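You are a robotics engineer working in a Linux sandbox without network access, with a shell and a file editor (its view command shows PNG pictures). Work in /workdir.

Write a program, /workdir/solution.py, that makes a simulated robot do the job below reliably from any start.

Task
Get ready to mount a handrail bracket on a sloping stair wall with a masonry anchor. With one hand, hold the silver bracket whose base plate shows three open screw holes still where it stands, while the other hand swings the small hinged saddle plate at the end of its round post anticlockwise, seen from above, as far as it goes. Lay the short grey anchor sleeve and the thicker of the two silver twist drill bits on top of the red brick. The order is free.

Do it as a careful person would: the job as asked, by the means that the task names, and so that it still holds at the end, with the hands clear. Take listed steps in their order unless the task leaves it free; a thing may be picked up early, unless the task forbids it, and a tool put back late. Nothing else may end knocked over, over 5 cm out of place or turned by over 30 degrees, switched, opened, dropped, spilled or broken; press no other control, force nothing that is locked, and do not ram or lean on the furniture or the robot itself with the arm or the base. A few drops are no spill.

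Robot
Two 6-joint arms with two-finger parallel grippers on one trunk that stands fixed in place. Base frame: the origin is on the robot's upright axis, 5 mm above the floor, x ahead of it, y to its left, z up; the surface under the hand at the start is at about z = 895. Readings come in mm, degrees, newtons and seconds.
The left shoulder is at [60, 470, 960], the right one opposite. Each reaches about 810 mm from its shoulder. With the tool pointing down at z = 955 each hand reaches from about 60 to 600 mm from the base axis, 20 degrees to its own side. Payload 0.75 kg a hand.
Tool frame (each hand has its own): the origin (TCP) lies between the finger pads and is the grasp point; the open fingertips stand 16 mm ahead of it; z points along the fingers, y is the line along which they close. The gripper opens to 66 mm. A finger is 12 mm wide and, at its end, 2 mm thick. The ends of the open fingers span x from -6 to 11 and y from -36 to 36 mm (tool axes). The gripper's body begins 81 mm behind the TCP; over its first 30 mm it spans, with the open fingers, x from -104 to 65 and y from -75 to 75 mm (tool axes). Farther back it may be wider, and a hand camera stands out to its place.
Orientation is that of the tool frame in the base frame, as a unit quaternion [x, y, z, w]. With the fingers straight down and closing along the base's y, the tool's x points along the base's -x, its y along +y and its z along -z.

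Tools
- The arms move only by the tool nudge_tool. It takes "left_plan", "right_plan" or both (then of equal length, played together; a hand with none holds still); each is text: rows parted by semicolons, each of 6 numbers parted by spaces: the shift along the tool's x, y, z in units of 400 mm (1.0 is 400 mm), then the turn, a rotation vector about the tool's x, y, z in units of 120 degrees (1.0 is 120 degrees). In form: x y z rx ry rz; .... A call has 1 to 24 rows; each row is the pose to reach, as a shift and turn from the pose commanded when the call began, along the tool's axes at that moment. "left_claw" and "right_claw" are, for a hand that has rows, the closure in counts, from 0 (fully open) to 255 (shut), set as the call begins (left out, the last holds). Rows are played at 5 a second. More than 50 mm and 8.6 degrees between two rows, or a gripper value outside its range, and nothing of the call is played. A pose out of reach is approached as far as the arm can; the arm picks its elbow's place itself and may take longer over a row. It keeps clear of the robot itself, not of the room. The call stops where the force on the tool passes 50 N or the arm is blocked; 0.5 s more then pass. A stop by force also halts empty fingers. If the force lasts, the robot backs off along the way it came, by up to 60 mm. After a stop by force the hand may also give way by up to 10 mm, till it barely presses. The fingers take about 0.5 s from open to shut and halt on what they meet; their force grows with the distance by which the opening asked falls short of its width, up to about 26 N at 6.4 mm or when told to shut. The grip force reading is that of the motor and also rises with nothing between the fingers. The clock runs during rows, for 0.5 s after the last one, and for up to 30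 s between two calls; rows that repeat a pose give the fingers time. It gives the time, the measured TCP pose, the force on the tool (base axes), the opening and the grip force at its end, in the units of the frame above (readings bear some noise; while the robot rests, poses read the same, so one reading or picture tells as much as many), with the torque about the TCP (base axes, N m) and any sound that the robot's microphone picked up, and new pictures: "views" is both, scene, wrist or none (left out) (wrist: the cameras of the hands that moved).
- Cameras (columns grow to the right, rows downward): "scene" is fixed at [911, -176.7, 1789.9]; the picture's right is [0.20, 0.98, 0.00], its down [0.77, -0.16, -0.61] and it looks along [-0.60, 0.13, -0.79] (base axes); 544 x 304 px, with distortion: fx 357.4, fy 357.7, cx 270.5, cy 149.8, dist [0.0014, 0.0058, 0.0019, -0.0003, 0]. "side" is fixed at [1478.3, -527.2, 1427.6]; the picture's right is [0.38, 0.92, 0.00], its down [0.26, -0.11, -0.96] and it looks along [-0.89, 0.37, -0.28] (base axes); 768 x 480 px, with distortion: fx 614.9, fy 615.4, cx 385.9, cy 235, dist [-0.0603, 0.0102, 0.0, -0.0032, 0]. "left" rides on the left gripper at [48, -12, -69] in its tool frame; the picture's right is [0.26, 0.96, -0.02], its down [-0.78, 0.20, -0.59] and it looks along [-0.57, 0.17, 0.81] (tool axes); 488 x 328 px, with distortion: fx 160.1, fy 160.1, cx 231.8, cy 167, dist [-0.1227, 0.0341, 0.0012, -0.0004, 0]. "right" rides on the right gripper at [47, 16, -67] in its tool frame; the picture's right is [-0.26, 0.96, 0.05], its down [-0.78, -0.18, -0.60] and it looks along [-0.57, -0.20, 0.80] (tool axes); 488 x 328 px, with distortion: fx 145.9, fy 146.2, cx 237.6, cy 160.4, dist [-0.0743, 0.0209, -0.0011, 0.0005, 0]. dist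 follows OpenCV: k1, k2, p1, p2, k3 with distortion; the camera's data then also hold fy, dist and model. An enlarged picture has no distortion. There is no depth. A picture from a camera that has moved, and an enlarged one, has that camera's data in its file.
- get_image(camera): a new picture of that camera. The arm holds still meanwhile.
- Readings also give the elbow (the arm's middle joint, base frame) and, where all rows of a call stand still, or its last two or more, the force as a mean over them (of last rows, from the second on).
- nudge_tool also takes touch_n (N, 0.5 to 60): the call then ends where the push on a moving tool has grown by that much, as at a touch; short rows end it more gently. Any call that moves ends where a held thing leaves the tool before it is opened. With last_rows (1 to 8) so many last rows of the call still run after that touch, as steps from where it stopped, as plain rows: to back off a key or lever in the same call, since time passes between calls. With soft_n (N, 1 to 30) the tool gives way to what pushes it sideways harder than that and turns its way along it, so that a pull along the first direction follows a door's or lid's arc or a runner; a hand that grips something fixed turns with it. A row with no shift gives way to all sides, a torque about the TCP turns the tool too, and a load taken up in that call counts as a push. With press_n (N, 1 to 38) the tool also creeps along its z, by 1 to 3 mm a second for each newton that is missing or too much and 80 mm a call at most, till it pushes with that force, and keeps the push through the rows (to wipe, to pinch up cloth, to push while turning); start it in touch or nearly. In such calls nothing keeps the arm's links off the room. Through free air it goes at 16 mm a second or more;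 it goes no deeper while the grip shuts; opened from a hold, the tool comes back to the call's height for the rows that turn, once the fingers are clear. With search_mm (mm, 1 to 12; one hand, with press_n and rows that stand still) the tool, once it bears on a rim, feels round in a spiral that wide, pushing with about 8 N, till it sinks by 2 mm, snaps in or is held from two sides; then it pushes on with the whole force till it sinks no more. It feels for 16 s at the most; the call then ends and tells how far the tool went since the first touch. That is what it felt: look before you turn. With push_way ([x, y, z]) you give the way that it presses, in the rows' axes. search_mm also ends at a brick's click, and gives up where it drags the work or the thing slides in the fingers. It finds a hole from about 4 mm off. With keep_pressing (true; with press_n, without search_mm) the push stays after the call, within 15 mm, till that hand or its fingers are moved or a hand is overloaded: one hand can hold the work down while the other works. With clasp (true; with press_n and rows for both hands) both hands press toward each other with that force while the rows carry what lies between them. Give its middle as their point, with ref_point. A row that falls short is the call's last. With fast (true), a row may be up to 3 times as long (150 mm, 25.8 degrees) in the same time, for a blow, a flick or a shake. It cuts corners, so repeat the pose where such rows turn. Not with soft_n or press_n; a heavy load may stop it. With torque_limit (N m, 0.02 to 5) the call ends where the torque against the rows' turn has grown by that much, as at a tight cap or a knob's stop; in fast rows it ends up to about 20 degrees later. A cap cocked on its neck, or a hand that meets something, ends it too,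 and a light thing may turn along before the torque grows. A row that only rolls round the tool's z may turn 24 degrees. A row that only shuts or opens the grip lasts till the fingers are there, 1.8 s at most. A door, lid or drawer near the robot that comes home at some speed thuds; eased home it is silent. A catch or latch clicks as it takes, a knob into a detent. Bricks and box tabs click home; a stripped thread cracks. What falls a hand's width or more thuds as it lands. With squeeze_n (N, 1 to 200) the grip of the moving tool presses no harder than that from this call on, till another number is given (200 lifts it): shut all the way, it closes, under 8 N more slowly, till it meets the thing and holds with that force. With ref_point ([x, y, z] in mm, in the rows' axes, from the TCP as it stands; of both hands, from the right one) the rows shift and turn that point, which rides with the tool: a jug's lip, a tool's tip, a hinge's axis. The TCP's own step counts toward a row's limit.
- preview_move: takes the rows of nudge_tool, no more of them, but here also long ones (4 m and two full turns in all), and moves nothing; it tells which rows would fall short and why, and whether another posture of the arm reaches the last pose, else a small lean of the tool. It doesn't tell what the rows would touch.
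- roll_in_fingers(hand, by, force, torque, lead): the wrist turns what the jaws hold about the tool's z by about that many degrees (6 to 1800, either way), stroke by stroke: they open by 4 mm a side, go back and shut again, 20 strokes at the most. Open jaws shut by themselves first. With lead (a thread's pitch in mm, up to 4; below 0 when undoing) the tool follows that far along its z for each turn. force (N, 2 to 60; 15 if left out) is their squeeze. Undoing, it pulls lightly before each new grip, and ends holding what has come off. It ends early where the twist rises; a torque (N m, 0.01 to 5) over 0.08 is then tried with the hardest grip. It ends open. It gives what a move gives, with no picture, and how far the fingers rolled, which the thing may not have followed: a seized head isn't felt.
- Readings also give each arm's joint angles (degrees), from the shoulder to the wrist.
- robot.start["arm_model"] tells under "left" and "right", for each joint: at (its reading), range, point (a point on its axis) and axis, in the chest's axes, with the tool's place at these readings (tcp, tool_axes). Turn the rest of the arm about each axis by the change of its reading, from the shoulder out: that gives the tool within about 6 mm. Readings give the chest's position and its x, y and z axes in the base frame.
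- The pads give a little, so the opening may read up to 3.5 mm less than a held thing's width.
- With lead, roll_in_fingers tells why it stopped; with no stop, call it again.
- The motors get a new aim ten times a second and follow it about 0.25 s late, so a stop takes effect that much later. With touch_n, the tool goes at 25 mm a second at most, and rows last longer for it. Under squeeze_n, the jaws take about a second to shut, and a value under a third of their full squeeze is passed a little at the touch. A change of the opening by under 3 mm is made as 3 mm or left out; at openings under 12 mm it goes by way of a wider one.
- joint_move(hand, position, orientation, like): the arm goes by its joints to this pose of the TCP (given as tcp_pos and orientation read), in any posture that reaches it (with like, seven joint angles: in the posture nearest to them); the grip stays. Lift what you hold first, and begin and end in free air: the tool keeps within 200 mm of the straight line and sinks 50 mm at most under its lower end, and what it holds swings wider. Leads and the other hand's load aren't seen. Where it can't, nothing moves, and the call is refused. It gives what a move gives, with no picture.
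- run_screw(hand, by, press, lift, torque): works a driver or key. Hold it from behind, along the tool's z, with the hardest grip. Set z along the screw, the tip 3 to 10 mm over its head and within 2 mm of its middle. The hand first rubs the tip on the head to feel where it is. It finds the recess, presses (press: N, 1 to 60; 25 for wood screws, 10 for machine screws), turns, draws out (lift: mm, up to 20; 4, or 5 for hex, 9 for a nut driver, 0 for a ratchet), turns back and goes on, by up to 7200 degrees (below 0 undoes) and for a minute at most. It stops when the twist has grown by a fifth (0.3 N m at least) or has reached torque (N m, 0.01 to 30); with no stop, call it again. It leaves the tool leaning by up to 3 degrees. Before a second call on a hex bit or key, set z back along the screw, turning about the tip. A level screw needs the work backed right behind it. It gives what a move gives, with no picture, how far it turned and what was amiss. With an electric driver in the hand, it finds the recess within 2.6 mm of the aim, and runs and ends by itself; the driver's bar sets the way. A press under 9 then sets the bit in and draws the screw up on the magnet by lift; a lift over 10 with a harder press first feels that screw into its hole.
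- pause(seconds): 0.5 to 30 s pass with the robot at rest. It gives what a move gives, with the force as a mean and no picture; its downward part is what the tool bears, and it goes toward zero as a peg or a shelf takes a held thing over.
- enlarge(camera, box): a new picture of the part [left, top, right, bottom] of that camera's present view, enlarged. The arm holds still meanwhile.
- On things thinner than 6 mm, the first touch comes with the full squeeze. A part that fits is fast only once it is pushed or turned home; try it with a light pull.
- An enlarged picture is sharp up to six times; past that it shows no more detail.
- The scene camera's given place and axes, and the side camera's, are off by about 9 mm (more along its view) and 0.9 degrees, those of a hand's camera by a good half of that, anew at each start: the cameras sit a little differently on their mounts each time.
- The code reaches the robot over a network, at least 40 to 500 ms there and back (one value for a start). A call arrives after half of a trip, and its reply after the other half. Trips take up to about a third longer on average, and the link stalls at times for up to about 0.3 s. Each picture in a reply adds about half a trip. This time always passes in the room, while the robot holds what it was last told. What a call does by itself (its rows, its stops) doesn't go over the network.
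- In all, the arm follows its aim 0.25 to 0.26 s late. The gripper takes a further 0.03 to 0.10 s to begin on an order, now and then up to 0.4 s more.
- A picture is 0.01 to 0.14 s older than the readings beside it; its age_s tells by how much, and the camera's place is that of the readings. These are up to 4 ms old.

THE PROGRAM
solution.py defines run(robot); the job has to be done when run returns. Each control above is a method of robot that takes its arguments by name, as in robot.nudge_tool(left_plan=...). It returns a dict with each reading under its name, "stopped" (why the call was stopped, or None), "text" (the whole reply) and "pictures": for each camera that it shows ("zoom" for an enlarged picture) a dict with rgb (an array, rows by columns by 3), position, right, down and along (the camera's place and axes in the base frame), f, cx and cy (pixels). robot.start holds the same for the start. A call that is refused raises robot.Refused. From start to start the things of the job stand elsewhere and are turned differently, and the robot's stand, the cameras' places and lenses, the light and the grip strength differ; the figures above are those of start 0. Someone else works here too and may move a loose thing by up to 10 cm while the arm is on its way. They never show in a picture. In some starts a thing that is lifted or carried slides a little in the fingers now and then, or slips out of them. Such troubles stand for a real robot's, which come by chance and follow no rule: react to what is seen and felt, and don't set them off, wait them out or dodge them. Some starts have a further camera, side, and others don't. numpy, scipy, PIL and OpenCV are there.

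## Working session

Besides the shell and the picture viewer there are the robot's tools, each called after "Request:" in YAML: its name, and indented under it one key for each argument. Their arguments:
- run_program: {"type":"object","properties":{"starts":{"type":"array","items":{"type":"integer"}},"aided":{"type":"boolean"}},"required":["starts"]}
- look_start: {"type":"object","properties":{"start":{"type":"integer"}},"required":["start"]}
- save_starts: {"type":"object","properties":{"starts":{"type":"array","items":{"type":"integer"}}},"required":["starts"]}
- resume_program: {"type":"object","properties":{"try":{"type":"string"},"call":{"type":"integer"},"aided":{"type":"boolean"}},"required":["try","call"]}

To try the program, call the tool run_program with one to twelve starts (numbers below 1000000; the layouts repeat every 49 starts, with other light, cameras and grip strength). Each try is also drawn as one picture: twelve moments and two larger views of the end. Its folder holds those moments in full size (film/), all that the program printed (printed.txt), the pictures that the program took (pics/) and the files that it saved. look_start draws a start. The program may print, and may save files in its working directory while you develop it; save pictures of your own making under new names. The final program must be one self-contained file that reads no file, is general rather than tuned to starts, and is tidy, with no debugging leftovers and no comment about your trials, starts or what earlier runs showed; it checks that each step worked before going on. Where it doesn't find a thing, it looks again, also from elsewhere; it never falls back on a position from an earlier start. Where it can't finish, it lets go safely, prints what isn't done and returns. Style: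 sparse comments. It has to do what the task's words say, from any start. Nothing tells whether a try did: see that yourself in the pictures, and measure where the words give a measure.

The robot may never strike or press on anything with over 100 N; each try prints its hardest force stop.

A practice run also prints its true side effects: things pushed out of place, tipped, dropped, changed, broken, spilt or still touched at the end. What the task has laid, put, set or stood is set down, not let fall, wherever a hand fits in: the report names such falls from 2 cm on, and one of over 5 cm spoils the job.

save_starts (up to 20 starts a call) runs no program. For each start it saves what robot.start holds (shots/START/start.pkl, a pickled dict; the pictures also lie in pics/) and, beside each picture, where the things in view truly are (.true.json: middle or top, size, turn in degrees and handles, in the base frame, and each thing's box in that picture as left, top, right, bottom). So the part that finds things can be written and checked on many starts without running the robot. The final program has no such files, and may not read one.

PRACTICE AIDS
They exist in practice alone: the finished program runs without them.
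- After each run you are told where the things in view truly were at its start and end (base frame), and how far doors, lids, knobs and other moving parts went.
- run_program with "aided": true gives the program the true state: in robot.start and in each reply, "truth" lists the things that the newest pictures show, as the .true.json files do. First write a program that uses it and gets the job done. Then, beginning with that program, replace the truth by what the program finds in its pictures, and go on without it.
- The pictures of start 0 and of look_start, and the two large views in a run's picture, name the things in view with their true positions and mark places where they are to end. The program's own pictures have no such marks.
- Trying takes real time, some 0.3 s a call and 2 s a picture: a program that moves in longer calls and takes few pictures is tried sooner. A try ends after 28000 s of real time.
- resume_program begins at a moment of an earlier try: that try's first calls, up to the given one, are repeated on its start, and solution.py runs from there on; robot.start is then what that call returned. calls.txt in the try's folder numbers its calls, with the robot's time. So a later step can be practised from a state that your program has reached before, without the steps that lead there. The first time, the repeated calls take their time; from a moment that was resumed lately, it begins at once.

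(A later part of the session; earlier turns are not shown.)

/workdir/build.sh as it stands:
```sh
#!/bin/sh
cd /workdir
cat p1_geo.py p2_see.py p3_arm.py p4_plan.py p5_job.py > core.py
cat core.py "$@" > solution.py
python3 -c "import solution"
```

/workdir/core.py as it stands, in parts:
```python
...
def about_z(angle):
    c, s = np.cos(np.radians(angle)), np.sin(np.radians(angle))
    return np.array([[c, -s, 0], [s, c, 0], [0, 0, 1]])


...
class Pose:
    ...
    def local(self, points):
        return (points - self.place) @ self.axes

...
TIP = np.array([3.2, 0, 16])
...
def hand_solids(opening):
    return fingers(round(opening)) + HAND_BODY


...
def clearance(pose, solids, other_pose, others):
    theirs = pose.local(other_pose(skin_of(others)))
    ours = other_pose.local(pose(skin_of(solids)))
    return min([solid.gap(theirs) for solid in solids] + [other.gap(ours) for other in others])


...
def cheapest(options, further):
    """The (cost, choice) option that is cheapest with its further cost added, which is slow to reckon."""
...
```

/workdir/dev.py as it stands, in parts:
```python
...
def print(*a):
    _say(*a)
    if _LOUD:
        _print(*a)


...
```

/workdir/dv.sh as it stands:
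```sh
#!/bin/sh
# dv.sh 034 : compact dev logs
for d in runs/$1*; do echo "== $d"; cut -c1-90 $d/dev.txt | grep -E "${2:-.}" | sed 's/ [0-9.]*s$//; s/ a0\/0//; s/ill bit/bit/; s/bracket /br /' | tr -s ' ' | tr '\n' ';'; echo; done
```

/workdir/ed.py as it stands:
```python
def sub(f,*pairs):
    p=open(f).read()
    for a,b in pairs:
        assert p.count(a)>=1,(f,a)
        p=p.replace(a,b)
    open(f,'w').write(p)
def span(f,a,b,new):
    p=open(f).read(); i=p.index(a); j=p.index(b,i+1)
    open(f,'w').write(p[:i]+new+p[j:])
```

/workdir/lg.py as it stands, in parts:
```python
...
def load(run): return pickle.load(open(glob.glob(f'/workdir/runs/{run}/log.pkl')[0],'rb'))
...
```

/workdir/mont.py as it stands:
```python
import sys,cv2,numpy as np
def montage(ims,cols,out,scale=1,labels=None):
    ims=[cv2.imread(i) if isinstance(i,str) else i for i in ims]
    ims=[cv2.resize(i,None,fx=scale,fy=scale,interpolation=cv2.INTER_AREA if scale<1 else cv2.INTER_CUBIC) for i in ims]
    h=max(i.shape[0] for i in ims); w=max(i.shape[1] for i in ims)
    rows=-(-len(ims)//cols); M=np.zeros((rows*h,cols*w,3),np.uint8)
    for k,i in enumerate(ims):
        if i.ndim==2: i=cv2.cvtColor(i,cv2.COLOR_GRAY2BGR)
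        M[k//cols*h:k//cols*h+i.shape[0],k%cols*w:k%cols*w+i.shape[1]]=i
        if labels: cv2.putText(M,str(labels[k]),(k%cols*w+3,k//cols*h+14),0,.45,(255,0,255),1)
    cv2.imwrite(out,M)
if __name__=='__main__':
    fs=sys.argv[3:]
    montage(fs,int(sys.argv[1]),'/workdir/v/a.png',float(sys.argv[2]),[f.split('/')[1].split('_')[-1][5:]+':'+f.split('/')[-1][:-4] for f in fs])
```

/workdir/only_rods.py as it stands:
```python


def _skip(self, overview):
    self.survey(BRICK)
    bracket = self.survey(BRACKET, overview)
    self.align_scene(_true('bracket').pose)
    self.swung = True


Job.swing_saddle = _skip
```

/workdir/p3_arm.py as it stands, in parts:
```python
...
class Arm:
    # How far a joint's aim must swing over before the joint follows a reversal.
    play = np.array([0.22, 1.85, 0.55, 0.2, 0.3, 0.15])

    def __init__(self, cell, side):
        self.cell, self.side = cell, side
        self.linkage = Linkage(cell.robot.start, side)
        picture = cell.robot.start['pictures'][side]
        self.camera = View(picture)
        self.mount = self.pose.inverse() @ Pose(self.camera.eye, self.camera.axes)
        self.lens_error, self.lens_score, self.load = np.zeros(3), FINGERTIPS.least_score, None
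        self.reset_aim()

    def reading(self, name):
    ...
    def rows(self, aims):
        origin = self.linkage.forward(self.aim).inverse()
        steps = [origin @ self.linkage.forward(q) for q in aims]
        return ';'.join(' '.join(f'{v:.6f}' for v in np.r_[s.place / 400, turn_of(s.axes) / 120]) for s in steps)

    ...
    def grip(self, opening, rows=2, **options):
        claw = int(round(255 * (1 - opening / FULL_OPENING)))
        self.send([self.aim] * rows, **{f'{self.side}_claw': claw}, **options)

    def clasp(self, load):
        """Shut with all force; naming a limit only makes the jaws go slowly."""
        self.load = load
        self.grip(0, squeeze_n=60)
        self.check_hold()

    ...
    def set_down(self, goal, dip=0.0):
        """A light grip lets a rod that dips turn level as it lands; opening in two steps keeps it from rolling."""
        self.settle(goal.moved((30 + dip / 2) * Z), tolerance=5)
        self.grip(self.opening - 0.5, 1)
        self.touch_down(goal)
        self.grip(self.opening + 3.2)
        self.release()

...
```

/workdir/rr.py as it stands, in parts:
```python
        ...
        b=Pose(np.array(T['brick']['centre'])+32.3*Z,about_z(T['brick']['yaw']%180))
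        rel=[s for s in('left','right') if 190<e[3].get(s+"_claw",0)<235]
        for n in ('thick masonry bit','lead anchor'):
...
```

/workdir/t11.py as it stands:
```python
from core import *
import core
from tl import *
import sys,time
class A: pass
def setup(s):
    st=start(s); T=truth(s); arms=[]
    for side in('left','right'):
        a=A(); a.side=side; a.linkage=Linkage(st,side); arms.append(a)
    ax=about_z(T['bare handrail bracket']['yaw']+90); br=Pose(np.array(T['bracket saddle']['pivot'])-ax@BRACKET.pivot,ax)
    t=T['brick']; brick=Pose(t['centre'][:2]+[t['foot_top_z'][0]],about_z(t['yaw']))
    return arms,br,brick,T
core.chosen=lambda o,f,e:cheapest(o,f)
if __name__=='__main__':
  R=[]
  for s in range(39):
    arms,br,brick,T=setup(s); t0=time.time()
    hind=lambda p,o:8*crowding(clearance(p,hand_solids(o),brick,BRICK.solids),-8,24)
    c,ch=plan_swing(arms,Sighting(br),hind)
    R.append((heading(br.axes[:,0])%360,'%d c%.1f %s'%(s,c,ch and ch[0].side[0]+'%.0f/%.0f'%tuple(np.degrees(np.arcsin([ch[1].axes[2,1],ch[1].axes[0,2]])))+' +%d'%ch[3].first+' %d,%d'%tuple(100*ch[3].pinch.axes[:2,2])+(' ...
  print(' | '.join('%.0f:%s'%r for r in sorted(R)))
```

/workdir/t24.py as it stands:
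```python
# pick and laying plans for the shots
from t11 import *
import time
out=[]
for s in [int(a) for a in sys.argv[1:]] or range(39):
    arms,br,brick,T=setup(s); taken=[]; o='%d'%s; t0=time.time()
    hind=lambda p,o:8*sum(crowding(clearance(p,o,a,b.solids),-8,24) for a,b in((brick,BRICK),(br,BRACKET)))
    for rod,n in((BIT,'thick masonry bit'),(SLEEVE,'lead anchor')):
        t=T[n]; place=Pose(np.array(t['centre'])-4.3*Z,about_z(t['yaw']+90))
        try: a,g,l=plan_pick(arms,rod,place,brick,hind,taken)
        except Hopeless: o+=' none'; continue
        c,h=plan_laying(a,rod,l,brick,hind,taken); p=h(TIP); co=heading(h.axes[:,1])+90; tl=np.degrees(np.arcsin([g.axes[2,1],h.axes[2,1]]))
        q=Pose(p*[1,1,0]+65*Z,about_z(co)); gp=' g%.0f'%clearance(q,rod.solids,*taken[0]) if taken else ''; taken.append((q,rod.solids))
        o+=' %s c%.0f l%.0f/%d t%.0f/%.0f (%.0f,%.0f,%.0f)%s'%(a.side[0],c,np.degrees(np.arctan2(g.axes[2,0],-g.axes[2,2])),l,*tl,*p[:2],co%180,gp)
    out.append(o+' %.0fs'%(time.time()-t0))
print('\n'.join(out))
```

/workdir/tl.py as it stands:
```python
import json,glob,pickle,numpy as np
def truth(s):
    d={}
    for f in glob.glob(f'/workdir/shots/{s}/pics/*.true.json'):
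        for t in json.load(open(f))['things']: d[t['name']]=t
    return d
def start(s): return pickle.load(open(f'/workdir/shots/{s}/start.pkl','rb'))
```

```bash
cd /workdir && python3 - <<'E'
from ed import *
sub('t11.py',("core.chosen=lambda o,f,e:cheapest(o,f)\nif __name__=='__main__':\n","if __name__=='__main__':\n  core.chosen=lambda o,f,e:cheapest(o,f)\n"),("clearance(p,hand_solids(o),","clearance(p,o,"))
E
python3 t24.py
```

```text
0 l c0 l18/24 t0/0 (32,0,15) l c1 l-24/-36 t0/0 (-64,0,75) g33 3s
1 l c1 l12/30 t-5/-12 (32,0,30) l c1 l36/36 t0/-12 (-32,9,30) g31 2s
2 l c0 l24/30 t0/0 (32,0,30) l c1 l12/24 t0/-12 (-32,9,30) g31 1s
3 l c0 l-18/-30 t-5/0 (32,0,60) l c1 l-24/-36 t0/0 (-16,0,60) g33 2s
4 l c0 l18/24 t5/-12 (32,0,0) l c2 l36/48 t0/0 (-64,9,60) g31 4s
5 l c0 l18/24 t0/0 (-32,0,15) l c1 l36/42 t0/0 (64,0,75) g33 3s
6 r c1 l-30/-42 t0/0 (-48,0,105) l c2 l36/54 t0/12 (64,0,60) g70 2s
7 l c0 l30/36 t5/-12 (32,0,30) l c1 l-30/-42 t0/0 (-48,9,60) g30 2s
8 l c0 l18/24 t0/0 (32,0,15) l c1 l-24/-36 t0/0 (-64,0,75) g33 3s
9 l c3 l-18/-42 t-15/12 (-48,-9,60) l c5 l-30/-42 t0/-24 (16,-9,90) g30 2s
10 l c1 l12/24 t-5/-12 (32,0,15) l c2 l36/48 t0/0 (-64,0,60) g31 3s
11 l c0 l-18/-30 t0/0 (32,0,60) l c0 l-30/-42 t0/0 (-32,0,75) g40 2s
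12 l c0 l6/24 t0/12 (32,0,120) l c0 l-18/-30 t0/0 (-32,0,75) g31 1s
13 l c1 l12/30 t-5/-12 (32,0,30) l c1 l36/48 t0/0 (-48,0,75) g26 2s
14 l c0 l18/24 t0/-12 (32,0,30) l c1 l-18/-30 t0/12 (-32,9,30) g31 1s
15 l c0 l18/30 t0/0 (32,0,30) l c1 l-18/-30 t0/12 (-32,9,30) g31 2s
16 l c1 l-12/-30 t20/0 (48,0,45) l c1 l36/48 t0/0 (-16,0,60) g32 3s
17 l c0 l-24/-36 t-5/0 (-32,0,60) l c0 l-24/-36 t0/0 (32,0,75) g40 1s
18 l c1 l12/42 t-15/12 (48,0,75) l c2 l36/54 t0/0 (-16,9,60) g45 4s
19 l c0 l18/36 t0/0 (32,0,45) l c0 l-30/-42 t0/0 (-32,0,75) g28 2s
20 l c0 l12/12 t0/0 (32,0,15) l c2 l6/18 t0/12 (-64,0,90) g35 3s
21 l c0 l30/36 t0/0 (-32,0,45) l c1 l-24/-36 t0/0 (32,-9,60) g38 2s
22 l c1 l6/18 t0/-12 (32,0,15) l c2 l12/30 t0/12 (-48,9,90) g22 3s
23 l c0 l24/24 t0/0 (-32,0,15) l c2 l12/24 t0/12 (64,0,90) g35 3s
24 l c0 l-18/-30 t-5/0 (-32,0,45) l c0 l-24/-36 t0/0 (32,0,60) g32 2s
25 l c0 l12/24 t-5/-12 (-32,0,30) l c1 l-18/-30 t0/12 (32,-9,30) g31 2s
26 l c0 l-12/-24 t-5/0 (-32,0,60) l c0 l-18/-30 t0/0 (32,0,45) g36 1s
27 l c1 l12/36 t-15/12 (48,0,75) l c1 l36/54 t0/0 (-16,0,60) g40 4s
28 l c0 l24/30 t0/0 (32,0,30) l c1 l-18/-30 t0/12 (-32,9,30) g31 2s
29 l c0 l18/30 t0/-12 (32,0,30) l c1 l-24/-36 t0/12 (-32,9,45) g26 2s
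30 l c1 l24/30 t5/12 (32,0,120) l c0 l-18/-36 t0/0 (-32,0,75) g31 1s
31 l c1 l-18/-30 t0/0 (48,0,60) l c1 l-30/-42 t0/-12 (-32,9,75) g58 2s
32 r c0 l-12/-30 t5/0 (-32,0,135) r c1 l-6/-36 t5/0 (16,9,135) g31 3s
33 l c0 l-30/-36 t0/0 (-32,0,75) l c0 l-24/-36 t0/0 (32,0,75) g53 1s
34 l c1 l6/12 t0/-12 (-32,0,15) l c2 l12/30 t0/12 (64,0,90) g35 3s
35 l c0 l6/12 t0/-12 (32,0,15) l c1 l-24/-36 t0/0 (-64,0,60) g31 3s
36 l c0 l-18/-30 t0/0 (32,0,60) l c0 l-24/-36 t0/0 (-32,0,75) g40 1s
37 l c0 l-12/-18 t0/0 (-32,0,45) l c1 l6/18 t0/-12 (32,0,30) g30 1s
38 r c0 l-12/-18 t0/0 (-32,0,60) r c0 l18/18 t0/0 (32,0,45) g36 0s
```

Request:
run_program:
  starts: [107,116,125,104,130]
  aided: true

```text
start 107: the program ran to its end; ended at 237 s after 216 calls; force stops 0; side effects: none; picture: runs/039_start107/film.png
truly, at the start (base frame, mm): bare handrail bracket middle [458.0, 111.0, 941.0], turned 120.0 degrees; bracket saddle middle [401.0, 77.0, 970.0], turned to -0.0 degrees (shut -40.0, open 40.0); lead anchor middle [570.0, 209.0, 909.0], turned -122.0 degrees; brick middle [703.0, 161.0, 937.0], turned -94.0 degrees; thick masonry bit middle [596.0, 180.0, 908.0], turned -38.0 degrees; drill speed slider middle [482.0, -434.0, 1147.0], slid to 0.0 (shut 0.0, open 12.0); hammer drill middle [489.0, -432.0, 1045.0], turned 106.0 degrees; drill direction switch middle [504.0, -428.0, 1084.0], slid to -0.0 (shut -5.0, open 5.0); drill trigger middle [522.0, -423.0, 1066.0], slid to -0.0 (shut 0.0, open 8.0); drill mode collar middle [545.0, -417.0, 1114.0], turned to 45.0 degrees (shut 0.0, open 90.0); drill chuck middle [576.0, -408.0, 1114.0], turned to 0.0 degrees (shut 0.0, open 150.0); battery pack middle [511.0, -426.0, 929.0], turned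 106.0 degrees; safety goggles middle [437.0, -629.0, 938.0], turned 100.0 degrees; pointed pan-head screw middle [570.0, 255.0, 908.0], turned 19.0 degrees; pack release button middle [567.0, -410.0, 924.0], turned to -0.0 degrees (shut 0.0, open 12.0); machine screw middle [626.0, 18.0, 908.0], turned 77.0 degrees
truly, at the end (base frame, mm): bare handrail bracket middle [458.0, 111.0, 941.0], turned 120.0 degrees; bracket saddle middle [401.0, 77.0, 970.0], turned to -0.0 degrees (shut -40.0, open 40.0); lead anchor middle [698.0, 123.0, 974.0], turned -142.0 degrees; brick middle [703.0, 159.0, 937.0], turned -94.0 degrees; thick masonry bit middle [703.0, 213.0, 973.0], turned 56.0 degrees; drill speed slider middle [482.0, -434.0, 1147.0], slid to 0.0 (shut 0.0, open 12.0); hammer drill middle [489.0, -432.0, 1045.0], turned 106.0 degrees; drill direction switch middle [504.0, -428.0, 1084.0], slid to -0.0 (shut -5.0, open 5.0); drill trigger middle [522.0, -423.0, 1066.0], slid to -0.0 (shut 0.0, open 8.0); drill mode collar middle [545.0, -417.0, 1114.0], turned to 45.0 degrees (shut 0.0, open 90.0); drill chuck middle [576.0, -408.0, 1114.0], turned to 0.0 degrees (shut 0.0, open 150.0); battery pack middle [511.0, -426.0, 929.0], turned 106.0 degrees; pack release button middle [567.0, -410.0, 924.0], turned to -0.0 degrees (shut 0.0, open 12.0)
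truly, parts that move: bracket saddle turns from -40 (shut) to 40 (open) degrees: -0 at the start, -0 to -0 on the way, -0 at the end; drill speed slider slides from 0 (shut) to 12 (open) mm: 0 at the start, 0 to 0 on the way, 0 at the end; drill direction switch slides from -5 (shut) to 5 (open) mm: -0 at the start, -0 to -0 on the way, -0 at the end; drill trigger slides from 0 (shut) to 8 (open) mm: -0 at the start, -0 to -0 on the way, -0 at the end; drill mode collar turns from 0 (shut) to 90 (open) degrees: 45 at the start, 45 to 45 on the way, 45 at the end; drill chuck turns from 0 (shut) to 150 (open) degrees: 0 at the start, 0 to 0 on the way, 0 at the end; pack release button turns from 0 (shut) to 12 (open) degrees: -0 at the start, -0 to -0 on the way, -0 at the end

start 116: the program ran to its end; ended at 242 s after 192 calls; force stops 0; side effects: none; picture: runs/039_start116/film.png
truly, at the start (base frame, mm): bare handrail bracket middle [375.0, -18.0, 927.0], turned 137.0 degrees; bracket saddle middle [330.0, -67.0, 956.0], turned to -0.0 degrees (shut -40.0, open 40.0); lead anchor middle [479.0, 61.0, 895.0], turned -113.0 degrees; brick middle [636.0, 46.0, 923.0], turned 97.0 degrees; thick masonry bit middle [509.0, 36.0, 894.0], turned -29.0 degrees; pointed pan-head screw middle [471.0, 107.0, 895.0], turned 28.0 degrees; machine screw middle [556.0, -143.0, 894.0], turned 67.0 degrees; machine screw middle [563.0, -119.0, 894.0], turned 86.0 degrees; concrete screw middle [561.0, -246.0, 895.0], turned -68.0 degrees; concrete screw middle [562.0, -254.0, 895.0], turned -64.0 degrees; concrete screw middle [561.0, -264.0, 895.0], turned -60.0 degrees; thin masonry bit middle [570.0, -366.0, 893.0], turned -60.0 degrees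; drill chuck middle [530.0, -502.0, 1100.0], turned to 0.0 degrees (shut 0.0, open 150.0); drill mode collar middle [518.0, -532.0, 1100.0], turned to 45.0 degrees (shut 0.0, open 90.0); bracket cover plate middle [671.0, -233.0, 894.0], turned 9.0 degrees; drill trigger middle [508.0, -554.0, 1053.0], slid to -0.0 (shut 0.0, open 8.0)
truly, at the end (base frame, mm): bare handrail bracket middle [375.0, -18.0, 927.0], turned 137.0 degrees; bracket saddle middle [330.0, -67.0, 956.0], turned to -0.0 degrees (shut -40.0, open 40.0); lead anchor middle [623.0, 34.0, 960.0], turned -100.0 degrees; brick middle [637.0, 46.0, 923.0], turned 97.0 degrees; thick masonry bit middle [630.0, 92.0, 959.0], turned 82.0 degrees; drill chuck middle [530.0, -502.0, 1100.0], turned to 0.0 degrees (shut 0.0, open 150.0); drill mode collar middle [518.0, -532.0, 1100.0], turned to 45.0 degrees (shut 0.0, open 90.0); drill speed slider middle [492.0, -592.0, 1133.0], slid to 0.0 (shut 0.0, open 12.0); drill direction switch middle [501.0, -571.0, 1071.0], slid to -0.0 (shut -5.0, open 5.0); blow-out pump middle [359.0, 506.0, 911.0], turned -175.0 degrees; drill trigger middle [508.0, -554.0, 1053.0], slid to -0.0 (shut 0.0, open 8.0); hammer drill middle [495.0, -585.0, 1031.0], turned 157.0 degrees; pointed pan-head screw middle [472.0, 109.0, 895.0], turned 30.0 degrees; concrete screw middle [561.0, -264.0, 895.0], turned -60.0 degrees
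truly, parts that move: bracket saddle turns from -40 (shut) to 40 (open) degrees: -0 at the start, -0 to -0 on the way, -0 at the end; drill chuck turns from 0 (shut) to 150 (open) degrees: 0 at the start, 0 to 0 on the way, 0 at the end; drill mode collar turns from 0 (shut) to 90 (open) degrees: 45 at the start, 45 to 45 on the way, 45 at the end; drill trigger slides from 0 (shut) to 8 (open) mm: -0 at the start, -0 to -0 on the way, -0 at the end; drill speed slider slides from 0 (shut) to 12 (open) mm: 0 at the start, 0 to 0 on the way, 0 at the end; drill direction switch slides from -5 (shut) to 5 (open) mm: -0 at the start, -0 to -0 on the way, -0 at the end; pack release button turns from 0 (shut) to 12 (open) degrees: -0 at the start, -0 to -0 on the way, -0 at the end

start 125: the program ran to its end; ended at 248 s after 241 calls; force stops 0; side effects: none; picture: runs/039_start125/film.png
truly, at the start (base frame, mm): bare handrail bracket middle [387.0, -21.0, 927.0], turned 146.0 degrees; bracket saddle middle [350.0, -76.0, 956.0], turned to -0.0 degrees (shut -40.0, open 40.0); lead anchor middle [473.0, 68.0, 895.0], turned -113.0 degrees; brick middle [624.0, 61.0, 923.0], turned 103.0 degrees; thick masonry bit middle [503.0, 44.0, 894.0], turned -28.0 degrees; pointed pan-head screw middle [465.0, 114.0, 895.0], turned 29.0 degrees; machine screw middle [554.0, -134.0, 894.0], turned 68.0 degrees; machine screw middle [560.0, -110.0, 894.0], turned 87.0 degrees; concrete screw middle [560.0, -237.0, 895.0], turned -67.0 degrees; concrete screw middle [562.0, -246.0, 895.0], turned -63.0 degrees; concrete screw middle [561.0, -255.0, 895.0], turned -59.0 degrees
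truly, at the end (base frame, mm): bare handrail bracket middle [387.0, -21.0, 927.0], turned 146.0 degrees; bracket saddle middle [350.0, -76.0, 956.0], turned to -0.0 degrees (shut -40.0, open 40.0); lead anchor middle [634.0, 49.0, 960.0], turned -109.0 degrees; brick middle [624.0, 62.0, 923.0], turned 103.0 degrees; thick masonry bit middle [623.0, 113.0, 959.0], turned 90.0 degrees; drill speed slider middle [506.0, -561.0, 1134.0], slid to 0.0 (shut 0.0, open 12.0); hammer drill middle [512.0, -566.0, 1031.0], turned 56.0 degrees; blow-out pump middle [346.0, 511.0, 911.0], turned -174.0 degrees; drill trigger middle [540.0, -584.0, 1053.0], slid to -0.0 (shut 0.0, open 8.0); drill mode collar middle [560.0, -598.0, 1100.0], turned to 45.0 degrees (shut 0.0, open 90.0); pointed pan-head screw middle [468.0, 120.0, 895.0], turned 35.0 degrees
truly, parts that move: bracket saddle turns from -40 (shut) to 40 (open) degrees: -0 at the start, -0 to -0 on the way, -0 at the end; drill speed slider slides from 0 (shut) to 12 (open) mm: 0 at the start, 0 to 0 on the way, 0 at the end; drill direction switch slides from -5 (shut) to 5 (open) mm: -0 at the start, -0 to -0 on the way, -0 at the end; drill trigger slides from 0 (shut) to 8 (open) mm: -0 at the start, -0 to -0 on the way, -0 at the end; drill mode collar turns from 0 (shut) to 90 (open) degrees: 45 at the start, 45 to 45 on the way, 45 at the end

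start 104: the program ran to its end; ended at 202 s after 230 calls; force stops 0; side effects: none; picture: runs/039_start104/film.png
truly, at the start (base frame, mm): bare handrail bracket middle [354.0, -124.0, 931.0], turned 170.0 degrees; bracket saddle middle [343.0, -190.0, 960.0], turned to 0.0 degrees (shut -40.0, open 40.0); lead anchor middle [487.0, -32.0, 898.0], turned -121.0 degrees; brick middle [628.0, -57.0, 926.0], turned 100.0 degrees; thick masonry bit middle [514.0, -60.0, 898.0], turned -36.0 degrees; blow-out pump middle [423.0, 424.0, 914.0], turned 178.0 degrees; hole brush middle [535.0, 442.0, 902.0], turned 179.0 degrees; pump plunger middle [431.0, 642.0, 914.0], slid to -0.0 (shut 0.0, open 90.0); machine screw middle [539.0, -244.0, 897.0], turned 60.0 degrees; concrete screw middle [531.0, -347.0, 898.0], turned -75.0 degrees; concrete screw middle [531.0, -356.0, 898.0], turned -71.0 degrees; concrete screw middle [529.0, -365.0, 898.0], turned -67.0 degrees; machine screw middle [548.0, -221.0, 897.0], turned 79.0 degrees; left wall bracket saddle middle [478.0, 780.0, 1246.0], turned to 0.0 degrees (shut -40.0, open 40.0); concrete block middle [694.0, 416.0, 939.0], turned 86.0 degrees; mounted handrail bracket middle [480.0, 809.0, 1179.0], turned -4.0 degrees
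truly, at the end (base frame, mm): bare handrail bracket middle [354.0, -124.0, 931.0], turned 170.0 degrees; bracket saddle middle [343.0, -190.0, 960.0], turned to 0.0 degrees (shut -40.0, open 40.0); lead anchor middle [613.0, 6.0, 963.0], turned -107.0 degrees; brick middle [628.0, -57.0, 926.0], turned 100.0 degrees; thick masonry bit middle [648.0, -105.0, 963.0], turned -64.0 degrees; blow-out pump middle [423.0, 424.0, 914.0], turned 178.0 degrees; drill speed slider middle [425.0, -675.0, 1137.0], slid to 0.0 (shut 0.0, open 12.0); hammer drill middle [432.0, -676.0, 1034.0], turned 82.0 degrees; concrete screw middle [531.0, -347.0, 898.0], turned -75.0 degrees; drill direction switch middle [447.0, -678.0, 1074.0], slid to -0.0 (shut -5.0, open 5.0); concrete screw middle [529.0, -365.0, 898.0], turned -67.0 degrees; concrete screw middle [531.0, -356.0, 898.0], turned -71.0 degrees; machine screw middle [539.0, -244.0, 897.0], turned 60.0 degrees; drill trigger middle [465.0, -680.0, 1056.0], slid to -0.0 (shut 0.0, open 8.0); drill mode collar middle [489.0, -683.0, 1104.0], turned to 45.0 degrees (shut 0.0, open 90.0); thin masonry bit middle [525.0, -467.0, 896.0], turned -67.0 degrees
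truly, parts that move: bracket saddle turns from -40 (shut) to 40 (open) degrees: 0 at the start, 0 to 0 on the way, 0 at the end; pump plunger slides from 0 (shut) to 90 (open) mm: -0 at the start, -0 to -0 on the way, -0 at the end; left wall bracket saddle turns from -40 (shut) to 40 (open) degrees: 0 at the start, 0 to 0 on the way, 0 at the end; drill speed slider slides from 0 (shut) to 12 (open) mm: 0 at the start, 0 to 0 on the way, 0 at the end; drill trigger slides from 0 (shut) to 8 (open) mm: -0 at the start, -0 to -0 on the way, -0 at the end; drill mode collar turns from 0 (shut) to 90 (open) degrees: 45 at the start, 45 to 45 on the way, 45 at the end; drill direction switch slides from -5 (shut) to 5 (open) mm: -0 at the start, -0 to -0 on the way, -0 at the end

start 130: the program ran to its end; ended at 251 s after 183 calls; force stops 0; side effects: none; picture: runs/039_start130/film.png
truly, at the start (base frame, mm): bare handrail bracket middle [362.0, -103.0, 941.0], turned 132.0 degrees; bracket saddle middle [312.0, -148.0, 970.0], turned to 0.0 degrees (shut -40.0, open 40.0); lead anchor middle [461.0, -68.0, 909.0], turned -122.0 degrees; brick middle [603.0, -124.0, 937.0], turned 79.0 degrees; thick masonry bit middle [487.0, -97.0, 908.0], turned -38.0 degrees; blow-out pump middle [407.0, 389.0, 925.0], turned 177.0 degrees; pump plunger middle [419.0, 607.0, 925.0], slid to -0.0 (shut 0.0, open 90.0); hole brush middle [519.0, 404.0, 913.0], turned 178.0 degrees; machine screw middle [508.0, -281.0, 908.0], turned 59.0 degrees; machine screw middle [518.0, -258.0, 908.0], turned 77.0 degrees; concrete screw middle [498.0, -383.0, 909.0], turned -76.0 degrees; concrete screw middle [498.0, -392.0, 909.0], turned -72.0 degrees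; left wall bracket saddle middle [469.0, 744.0, 1256.0], turned to 0.0 degrees (shut -40.0, open 40.0); concrete screw middle [496.0, -402.0, 909.0], turned -68.0 degrees; mounted handrail bracket middle [471.0, 773.0, 1190.0], turned -5.0 degrees; concrete block middle [677.0, 375.0, 949.0], turned 85.0 degrees
truly, at the end (base frame, mm): bare handrail bracket middle [362.0, -103.0, 941.0], turned 132.0 degrees; bracket saddle middle [312.0, -148.0, 970.0], turned to 0.0 degrees (shut -40.0, open 40.0); lead anchor middle [595.0, -110.0, 974.0], turned 123.0 degrees; brick middle [603.0, -124.0, 937.0], turned 79.0 degrees; thick masonry bit middle [598.0, -155.0, 973.0], turned -56.0 degrees; blow-out pump middle [407.0, 389.0, 925.0], turned 177.0 degrees; concrete screw middle [498.0, -383.0, 909.0], turned -76.0 degrees; concrete screw middle [498.0, -392.0, 909.0], turned -72.0 degrees; concrete screw middle [496.0, -402.0, 909.0], turned -68.0 degrees; machine screw middle [508.0, -281.0, 908.0], turned 59.0 degrees; hole brush middle [519.0, 404.0, 913.0], turned 178.0 degrees; hammer drill middle [402.0, -695.0, 1045.0], turned 70.0 degrees; machine screw middle [518.0, -258.0, 908.0], turned 77.0 degrees; pump plunger middle [419.0, 607.0, 925.0], slid to -0.0 (shut 0.0, open 90.0); drill direction switch middle [416.0, -700.0, 1085.0], slid to -0.0 (shut -5.0, open 5.0); thin masonry bit middle [490.0, -504.0, 907.0], turned -68.0 degrees
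truly, parts that move: bracket saddle turns from -40 (shut) to 40 (open) degrees: 0 at the start, 0 to 0 on the way, 0 at the end; pump plunger slides from 0 (shut) to 90 (open) mm: -0 at the start, -0 to -0 on the way, -0 at the end; left wall bracket saddle turns from -40 (shut) to 40 (open) degrees: 0 at the start, 0 to 0 on the way, 0 at the end; drill direction switch slides from -5 (shut) to 5 (open) mm: -0 at the start, -0 to -0 on the way, -0 at the end
```

```bash
cd /workdir; sed -i 's/190<e\[3\].get(s+"_claw",0)<235/190<e[3].get(s+"_claw",0)<223/' rr.py; sed -i 's/<225\]/<223]/' rl.py; python3 rr.py '039*' 1; python3 rl.py '039*'; ./dv.sh 039 'brick\*|:'
```

```text
039 104 124  bit t-1 w7.2 t-4.6,1.9 r-11,5 | w10.2 t-3.9,1.8 r-11,5 | w14.2 t-4.2,2.0 r-11,5 | w14.2 t-3.4,2.4 r-11,5 | w14.2 t-3.8,3.4 r-11,5
039 104 211 chor t15 w7.7 t0.4,10.5 r2,11 | w10.7 t-0.2,10.9 r4,5 | w15.7 t0.4,11.0 r4,5 | w15.7 t0.3,11.2 r4,5 | w15.7 t-0.1,15.2 r4,5
039 107 87  bit t15 w7.0 t8.8,11.1 r7,6 | w10.1 t8.3,12.0 r6,4 | w14.0 t8.6,14.0 r4,4 | w14.0 t8.6,14.0 r4,4 | w14.0 t8.0,14.3 r4,4
039 107 199 chor t-13 w8.4 t7.1,10.8 r3,7 | w11.5 t6.6,11.1 r2,5 | w15.4 t6.5,11.3 r2,5 | w15.4 t8.1,11.5 r2,5 | w15.4 t7.9,11.7 r2,5
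039 116 86  bit t13 w6.6 t0.3,6.1 r1,7 | w9.2 t0.5,6.2 r1,4 | w13.8 t1.2,6.6 r1,4 | w13.9 t2.2,6.9 r1,4 | w14.1 t1.9,7.1 r1,4
039 116 172 chor t14 w8.7 t11.3,7.1 r15,6 | w11.6 t10.8,8.4 r15,5 | w15.6 t10.6,8.7 r15,5 | w15.6 t10.7,10.9 r15,5 | w15.6 t10.3,14.6 r15,5
039 125 114  bit t9 w7.2 t-3.6,7.3 r-11,4 | w9.9 t-3.0,7.6 r-10,4 | w13.7 t-2.3,8.0 r-10,4 | w13.7 t-2.0,8.1 r-10,4 | w14.1 t-3.2,11.4 r-10,4
039 125 224 chor t-5 w8.0 t3.8,13.5 r-8,9 | w11.0 t4.9,12.3 r-7,5 | w16.0 t4.9,12.3 r-7,5 | w16.0 t5.2,11.7 r-7,5 | w16.0 t5.0,15.3 r-7,5
039 130 85  bit t2 w7.3 t-1.1,-0.7 r-1,6 | w10.1 t-0.8,-0.6 r-1,4 | w14.3 t-0.7,-0.6 r-1,4 | w14.3 t-0.1,1.6 r-1,4 | w14.3 t-0.0,1.6 r-1,4
039 130 166 chor t1 w7.7 t5.9,6.0 r11,14 | w10.8 t6.1,5.8 r11,5 | w15.6 t5.9,5.6 r11,5 | w15.6 t7.0,12.4 r11,5 | w15.6 t6.0,14.8 r11,5
039 104  bit t-1 l-43 aim*:-47,2,13 read:-49,-4,2 rod:-52,-11,5
039 104 chor t15 l51 aim*:70,-4,10 read:70,0,11 rod:64,2,11 end:65,4,5
039 107  bit t15 l-43 aim*:48,13,10 read:47,8,12 rod:48,7,6 end:54,4,4
039 107 chor t-13 l52 aim*:-32,9,8 read:-32,7,11 rod:-36,4,7 end:-36,2,5
039 116  bit t13 l40 aim*:48,-1,9 read:46,1,7 rod:48,1,7 end:47,1,4
039 116 chor t14 l54 aim*:-12,11,12 read:-12,11,9 rod:-10,15,6
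039 125  bit t9 l37 aim*:43,3,15 read:43,-3,8 rod:53,-11,4 end:50,-10,4
039 125 chor t-5 l54 aim*:-22,4,10 read:-25,5,13 rod:-15,-8,9 end:-15,-7,5
039 130  bit t1 l-28 aim*:-33,-1,8 read:-37,-1,0 rod:-30,-1,6
039 130 chor t0 l-35 aim*:15,8,15 read:9,6,6 rod:13,11,14 end:12,11,5
== runs/039_start104
105 brick* s0.75 d[ 6 0 -12] y0;193 brick* s0.79 d[-2 -1 1] y1;
== runs/039_start107
 61 brick* s0.96 d[ 4 -3 3] y-1;180 brick* s0.79 d[ 2 -1 3] y-0;
== runs/039_start116
 61 brick* s0.98 d[ 0 -2 -3] y-0;152 brick* s0.98 d[ 0 0 -3] y-1;
== runs/039_start125
 92 brick* s0.96 d[ 3 2 -7] y-3;206 brick* s0.83 d[ 2 -3 2] y-3;
== runs/039_start130
 65 brick* s0.94 d[-1 -4 -9] y0;150 brick* s0.82 d[ 0 -7 -9] y0;
```

```bash
cd /workdir && cat > rs.py <<'E'
# rs.py '039*' : descent of each laying: opening/force, read tip z, rod z
from lg import *
for d in sorted(glob.glob('runs/'+sys.argv[1])):
    L=load(d[5:]); T={t['name']:t for t in L[0][1].get('truth') or []}; rows=[]
    for e in L:
        if e[0]!='call': continue
        T.update({t['name']:t for t in e[4].get('truth') or []})
        if e[2]=='nudge_tool' and 'brick' in T: rows.append((e,dict(T)))
    done=set()
    for i,(e,T) in enumerate(rows):
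        b=Pose(np.array(T['brick']['centre'])+32.3*Z,about_z(T['brick']['yaw']%180))
        rel=[s for s in('left','right') if 215<e[3].get(s+"_claw",0)<250]
        for n in ('thick masonry bit','lead anchor'):
            if rel and n in T and n not in done and b.local(np.array(T[n]['centre']))[2]>0:
                done.add(n); s=rel[0]; out=[]
                for e2,T2 in rows[i-1:i+2]: out.append('w%.1f/%.0fN'%(e2[4][s+'_gripper_width'],e2[4][s+'_grip_force']))
                z=[]
                for e2,T2 in rows[i+1:]:
                    if s+'_claw' in e2[3]: break
                    P=Pose(e2[4][s+'_tcp_pos'],Rotation.from_quat(e2[4][s+'_orientation']).as_matrix())
                    z.append('%.0f:%.0f'%(b.local(P(TIP))[2],b.local(np.array(T2[n]['centre']))[2])); l=e2
                print(d[14:],n[-4:],*out,'|',*z[-8:],'w%.1f/%.0fN'%(l[4][s+'_gripper_width'],l[4][s+'_grip_force']))
E
python3 rs.py '039*'
```

```text
104  bit w6.4/33N w7.2/5N w7.2/6N | 7:11 1:5 1:5 2:5 2:5 2:5 2:5 2:5 w7.2/5N
104 chor w7.7/33N w7.7/33N w7.7/33N | 18:18 13:13 13:13 11:11 11:11 11:11 11:11 11:11 w7.7/33N
107  bit w6.3/33N w7.0/9N w7.0/10N | 14:10 13:9 12:7 11:6 11:6 11:6 11:6 11:6 w7.0/9N
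107 chor w7.7/33N w8.4/5N w8.4/6N | 15:10 12:8 11:7 11:7 11:7 11:7 10:7 11:7 w8.4/6N
116  bit w6.6/20N w6.6/20N w6.6/19N | 11:12 10:11 9:10 6:7 6:7 6:7 6:7 6:7 w6.6/18N
116 chor w7.8/20N w8.7/5N w8.7/4N | 12:11 12:11 10:9 7:7 7:7 7:7 7:7 7:6 w8.7/4N
125  bit w6.5/24N w7.2/4N w7.2/4N | 13:12 11:9 8:5 7:4 7:4 7:4 7:4 7:4 w7.2/6N
125 chor w8.0/24N w8.0/24N w8.0/23N | 19:15 20:15 17:12 14:9 14:9 14:9 14:9 14:9 w8.0/24N
130  bit w6.4/33N w7.3/6N w7.3/6N | 1:8 -0:7 -1:6 -1:6 -1:6 -1:6 -1:6 -1:6 w7.3/6N
130 chor w7.7/33N w7.7/33N w7.7/33N | 8:15 6:13 6:13 6:13 6:14 6:14 6:14 6:14 w7.7/33N
```

```bash
cd /workdir && python3 - <<'E'
from ed import *
sub('p3_arm.py',("        self.grip(self.opening - 0.5, 1)\n","        self.grip(0, 1, squeeze_n=6)\n"),("self.grip(self.opening + 3.2)","self.grip(self.opening + 3.2, squeeze_n=self.full_squeeze)"),
("self.grip(0, squeeze_n=60)","self.grip(0, squeeze_n=self.full_squeeze)"),
('''        """Shut with all force; naming a limit only makes the jaws go slowly."""\n''',''),
("    play = np.array([0.22, 1.85, 0.55, 0.2, 0.3, 0.15])\n","    play = np.array([0.22, 1.85, 0.55, 0.2, 0.3, 0.15])\n    # More than the jaws can give; naming a limit makes them go slowly.\n    full_squeeze = 60\n"))
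sub('rs.py',('215<e[3].get(s+"_claw",0)<250','s+"_claw" in e[3] and e[3].get("squeeze_n",99)<20'))
E
./build.sh dev.py only_rods.py
```

```text
(no output)
```

Request:
run_program:
  starts: [104,130,114,160]
  aided: true

```text
start 104: the program ran to its end; ended at 209 s after 235 calls; force stops 0; side effects: none; picture: runs/040_start104/film.png
truly, at the start (base frame, mm): bare handrail bracket middle [354.0, -124.0, 931.0], turned 170.0 degrees; bracket saddle middle [343.0, -190.0, 960.0], turned to 0.0 degrees (shut -40.0, open 40.0); lead anchor middle [487.0, -32.0, 898.0], turned -121.0 degrees; brick middle [628.0, -57.0, 926.0], turned 100.0 degrees; thick masonry bit middle [514.0, -60.0, 898.0], turned -36.0 degrees; blow-out pump middle [423.0, 424.0, 914.0], turned 178.0 degrees; hole brush middle [535.0, 442.0, 902.0], turned 179.0 degrees; pump plunger middle [431.0, 642.0, 914.0], slid to -0.0 (shut 0.0, open 90.0); machine screw middle [539.0, -244.0, 897.0], turned 60.0 degrees; concrete screw middle [531.0, -347.0, 898.0], turned -75.0 degrees; concrete screw middle [531.0, -356.0, 898.0], turned -71.0 degrees; concrete screw middle [529.0, -365.0, 898.0], turned -67.0 degrees; machine screw middle [548.0, -221.0, 897.0], turned 79.0 degrees; left wall bracket saddle middle [478.0, 780.0, 1246.0], turned to 0.0 degrees (shut -40.0, open 40.0); concrete block middle [694.0, 416.0, 939.0], turned 86.0 degrees; mounted handrail bracket middle [480.0, 809.0, 1179.0], turned -4.0 degrees
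truly, at the end (base frame, mm): bare handrail bracket middle [354.0, -124.0, 931.0], turned 170.0 degrees; bracket saddle middle [343.0, -190.0, 960.0], turned to 0.0 degrees (shut -40.0, open 40.0); lead anchor middle [615.0, 7.0, 964.0], turned -110.0 degrees; brick middle [628.0, -57.0, 926.0], turned 100.0 degrees; thick masonry bit middle [649.0, -106.0, 963.0], turned -64.0 degrees; blow-out pump middle [423.0, 424.0, 914.0], turned 178.0 degrees; drill speed slider middle [425.0, -675.0, 1137.0], slid to 0.0 (shut 0.0, open 12.0); hammer drill middle [432.0, -676.0, 1034.0], turned 82.0 degrees; concrete screw middle [531.0, -347.0, 898.0], turned -75.0 degrees; concrete screw middle [529.0, -365.0, 898.0], turned -67.0 degrees; concrete screw middle [531.0, -356.0, 898.0], turned -71.0 degrees; drill direction switch middle [447.0, -678.0, 1074.0], slid to -0.0 (shut -5.0, open 5.0); machine screw middle [539.0, -244.0, 897.0], turned 60.0 degrees; drill trigger middle [465.0, -680.0, 1056.0], slid to -0.0 (shut 0.0, open 8.0); drill mode collar middle [489.0, -683.0, 1104.0], turned to 45.0 degrees (shut 0.0, open 90.0); thin masonry bit middle [525.0, -467.0, 896.0], turned -67.0 degrees
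truly, parts that move: bracket saddle turns from -40 (shut) to 40 (open) degrees: 0 at the start, 0 to 0 on the way, 0 at the end; pump plunger slides from 0 (shut) to 90 (open) mm: -0 at the start, -0 to -0 on the way, -0 at the end; left wall bracket saddle turns from -40 (shut) to 40 (open) degrees: 0 at the start, 0 to 0 on the way, 0 at the end; drill speed slider slides from 0 (shut) to 12 (open) mm: 0 at the start, 0 to 0 on the way, 0 at the end; drill trigger slides from 0 (shut) to 8 (open) mm: -0 at the start, -0 to -0 on the way, -0 at the end; drill mode collar turns from 0 (shut) to 90 (open) degrees: 45 at the start, 45 to 45 on the way, 45 at the end; drill direction switch slides from -5 (shut) to 5 (open) mm: -0 at the start, -0 to -0 on the way, -0 at the end

start 130: the program ran to its end; ended at 261 s after 191 calls; force stops 0; side effects: none; picture: runs/040_start130/film.png
truly, at the start (base frame, mm): bare handrail bracket middle [362.0, -103.0, 941.0], turned 132.0 degrees; bracket saddle middle [312.0, -148.0, 970.0], turned to 0.0 degrees (shut -40.0, open 40.0); lead anchor middle [461.0, -68.0, 909.0], turned -122.0 degrees; brick middle [603.0, -124.0, 937.0], turned 79.0 degrees; thick masonry bit middle [487.0, -97.0, 908.0], turned -38.0 degrees; blow-out pump middle [407.0, 389.0, 925.0], turned 177.0 degrees; pump plunger middle [419.0, 607.0, 925.0], slid to -0.0 (shut 0.0, open 90.0); hole brush middle [519.0, 404.0, 913.0], turned 178.0 degrees; machine screw middle [508.0, -281.0, 908.0], turned 59.0 degrees; machine screw middle [518.0, -258.0, 908.0], turned 77.0 degrees; concrete screw middle [498.0, -383.0, 909.0], turned -76.0 degrees; concrete screw middle [498.0, -392.0, 909.0], turned -72.0 degrees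; left wall bracket saddle middle [469.0, 744.0, 1256.0], turned to 0.0 degrees (shut -40.0, open 40.0); concrete screw middle [496.0, -402.0, 909.0], turned -68.0 degrees; mounted handrail bracket middle [471.0, 773.0, 1190.0], turned -5.0 degrees; concrete block middle [677.0, 375.0, 949.0], turned 85.0 degrees
truly, at the end (base frame, mm): bare handrail bracket middle [362.0, -103.0, 941.0], turned 132.0 degrees; bracket saddle middle [312.0, -148.0, 970.0], turned to 0.0 degrees (shut -40.0, open 40.0); lead anchor middle [598.0, -106.0, 974.0], turned 124.0 degrees; brick middle [605.0, -123.0, 937.0], turned 79.0 degrees; thick masonry bit middle [602.0, -152.0, 973.0], turned -55.0 degrees; blow-out pump middle [407.0, 389.0, 925.0], turned 177.0 degrees; concrete screw middle [498.0, -383.0, 909.0], turned -76.0 degrees; concrete screw middle [498.0, -392.0, 909.0], turned -72.0 degrees; concrete screw middle [496.0, -402.0, 909.0], turned -68.0 degrees; machine screw middle [508.0, -281.0, 908.0], turned 59.0 degrees; hammer drill middle [402.0, -695.0, 1045.0], turned 70.0 degrees; hole brush middle [519.0, 404.0, 913.0], turned 178.0 degrees; machine screw middle [518.0, -258.0, 908.0], turned 77.0 degrees; drill direction switch middle [416.0, -700.0, 1085.0], slid to -0.0 (shut -5.0, open 5.0); pump plunger middle [419.0, 607.0, 925.0], slid to -0.0 (shut 0.0, open 90.0); thin masonry bit middle [490.0, -504.0, 907.0], turned -68.0 degrees
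truly, parts that move: bracket saddle turns from -40 (shut) to 40 (open) degrees: 0 at the start, 0 to 0 on the way, 0 at the end; pump plunger slides from 0 (shut) to 90 (open) mm: -0 at the start, -0 to -0 on the way, -0 at the end; left wall bracket saddle turns from -40 (shut) to 40 (open) degrees: 0 at the start, 0 to 0 on the way, 0 at the end; drill direction switch slides from -5 (shut) to 5 (open) mm: -0 at the start, -0 to -0 on the way, -0 at the end

start 114: the program ran to its end; ended at 214 s after 230 calls; force stops 0; side effects: none; picture: runs/040_start114/film.png
truly, at the start (base frame, mm): bare handrail bracket middle [402.0, -89.0, 933.0], turned 116.0 degrees; bracket saddle middle [342.0, -118.0, 962.0], turned to -0.0 degrees (shut -40.0, open 40.0); lead anchor middle [485.0, 55.0, 901.0], turned -113.0 degrees; brick middle [630.0, 114.0, 929.0], turned 112.0 degrees; thick masonry bit middle [515.0, 30.0, 900.0], turned -29.0 degrees; pointed pan-head screw middle [478.0, 100.0, 901.0], turned 28.0 degrees; machine screw middle [562.0, -149.0, 900.0], turned 67.0 degrees; machine screw middle [569.0, -125.0, 900.0], turned 86.0 degrees; concrete screw middle [567.0, -252.0, 901.0], turned -68.0 degrees; concrete screw middle [569.0, -261.0, 901.0], turned -64.0 degrees; concrete screw middle [568.0, -270.0, 901.0], turned -60.0 degrees
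truly, at the end (base frame, mm): bare handrail bracket middle [402.0, -89.0, 933.0], turned 116.0 degrees; bracket saddle middle [342.0, -118.0, 962.0], turned to -0.0 degrees (shut -40.0, open 40.0); lead anchor middle [632.0, 82.0, 966.0], turned -99.0 degrees; brick middle [631.0, 115.0, 929.0], turned 112.0 degrees; thick masonry bit middle [595.0, 151.0, 965.0], turned 98.0 degrees; blow-out pump middle [365.0, 499.0, 917.0], turned -175.0 degrees; drill speed slider middle [514.0, -584.0, 1139.0], slid to 0.0 (shut 0.0, open 12.0); hammer drill middle [519.0, -589.0, 1037.0], turned 43.0 degrees; drill trigger middle [542.0, -614.0, 1059.0], slid to -0.0 (shut 0.0, open 8.0); drill mode collar middle [558.0, -631.0, 1106.0], turned to 45.0 degrees (shut 0.0, open 90.0); concrete screw middle [568.0, -270.0, 901.0], turned -60.0 degrees; hole brush middle [474.0, 531.0, 904.0], turned -174.0 degrees
truly, parts that move: bracket saddle turns from -40 (shut) to 40 (open) degrees: -0 at the start, -0 to -0 on the way, -0 at the end; drill speed slider slides from 0 (shut) to 12 (open) mm: 0 at the start, 0 to 0 on the way, 0 at the end; drill trigger slides from 0 (shut) to 8 (open) mm: -0 at the start, -0 to -0 on the way, -0 at the end; drill mode collar turns from 0 (shut) to 90 (open) degrees: 45 at the start, 45 to 45 on the way, 45 at the end

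start 160: the program ran to its end; ended at 245 s after 191 calls; force stops 0; side effects: none; picture: runs/040_start160/film.png
truly, at the start (base frame, mm): bare handrail bracket middle [450.0, 65.0, 936.0], turned 175.0 degrees; bracket saddle middle [445.0, -1.0, 965.0], turned to -0.0 degrees (shut -40.0, open 40.0); lead anchor middle [493.0, 184.0, 904.0], turned -110.0 degrees; brick middle [640.0, 178.0, 932.0], turned 96.0 degrees; thick masonry bit middle [525.0, 161.0, 903.0], turned -26.0 degrees; pointed pan-head screw middle [483.0, 229.0, 904.0], turned 32.0 degrees; machine screw middle [583.0, -15.0, 903.0], turned 71.0 degrees; concrete screw middle [594.0, -117.0, 904.0], turned -65.0 degrees; concrete screw middle [596.0, -126.0, 904.0], turned -60.0 degrees; concrete screw middle [596.0, -135.0, 904.0], turned -56.0 degrees; machine screw middle [588.0, 9.0, 903.0], turned 89.0 degrees; thin masonry bit middle [611.0, -237.0, 902.0], turned -57.0 degrees; drill chuck middle [605.0, -371.0, 1109.0], turned to 0.0 degrees (shut 0.0, open 150.0); drill mode collar middle [589.0, -400.0, 1109.0], turned to 45.0 degrees (shut 0.0, open 90.0)
truly, at the end (base frame, mm): bare handrail bracket middle [450.0, 65.0, 936.0], turned 175.0 degrees; bracket saddle middle [445.0, -1.0, 965.0], turned to -0.0 degrees (shut -40.0, open 40.0); lead anchor middle [637.0, 146.0, 969.0], turned -130.0 degrees; brick middle [642.0, 176.0, 932.0], turned 97.0 degrees; thick masonry bit middle [641.0, 210.0, 968.0], turned 36.0 degrees; drill speed slider middle [558.0, -457.0, 1142.0], slid to 0.0 (shut 0.0, open 12.0); hammer drill middle [561.0, -450.0, 1040.0], turned 151.0 degrees; drill mode collar middle [589.0, -400.0, 1109.0], turned to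 45.0 degrees (shut 0.0, open 90.0); drill direction switch middle [568.0, -437.0, 1080.0], slid to -0.0 (shut -5.0, open 5.0); drill chuck middle [605.0, -371.0, 1109.0], turned to 0.0 degrees (shut 0.0, open 150.0); drill trigger middle [577.0, -421.0, 1062.0], slid to -0.0 (shut 0.0, open 8.0); pointed pan-head screw middle [483.0, 229.0, 904.0], turned 32.0 degrees; battery pack middle [572.0, -431.0, 924.0], turned 151.0 degrees
truly, parts that move: bracket saddle turns from -40 (shut) to 40 (open) degrees: -0 at the start, -0 to -0 on the way, -0 at the end; drill chuck turns from 0 (shut) to 150 (open) degrees: 0 at the start, 0 to 0 on the way, 0 at the end; drill mode collar turns from 0 (shut) to 90 (open) degrees: 45 at the start, 45 to 45 on the way, 45 at the end; drill speed slider slides from 0 (shut) to 12 (open) mm: 0 at the start, 0 to 0 on the way, 0 at the end; drill direction switch slides from -5 (shut) to 5 (open) mm: -0 at the start, -0 to -0 on the way, -0 at the end; drill trigger slides from 0 (shut) to 8 (open) mm: -0 at the start, -0 to -0 on the way, -0 at the end
```

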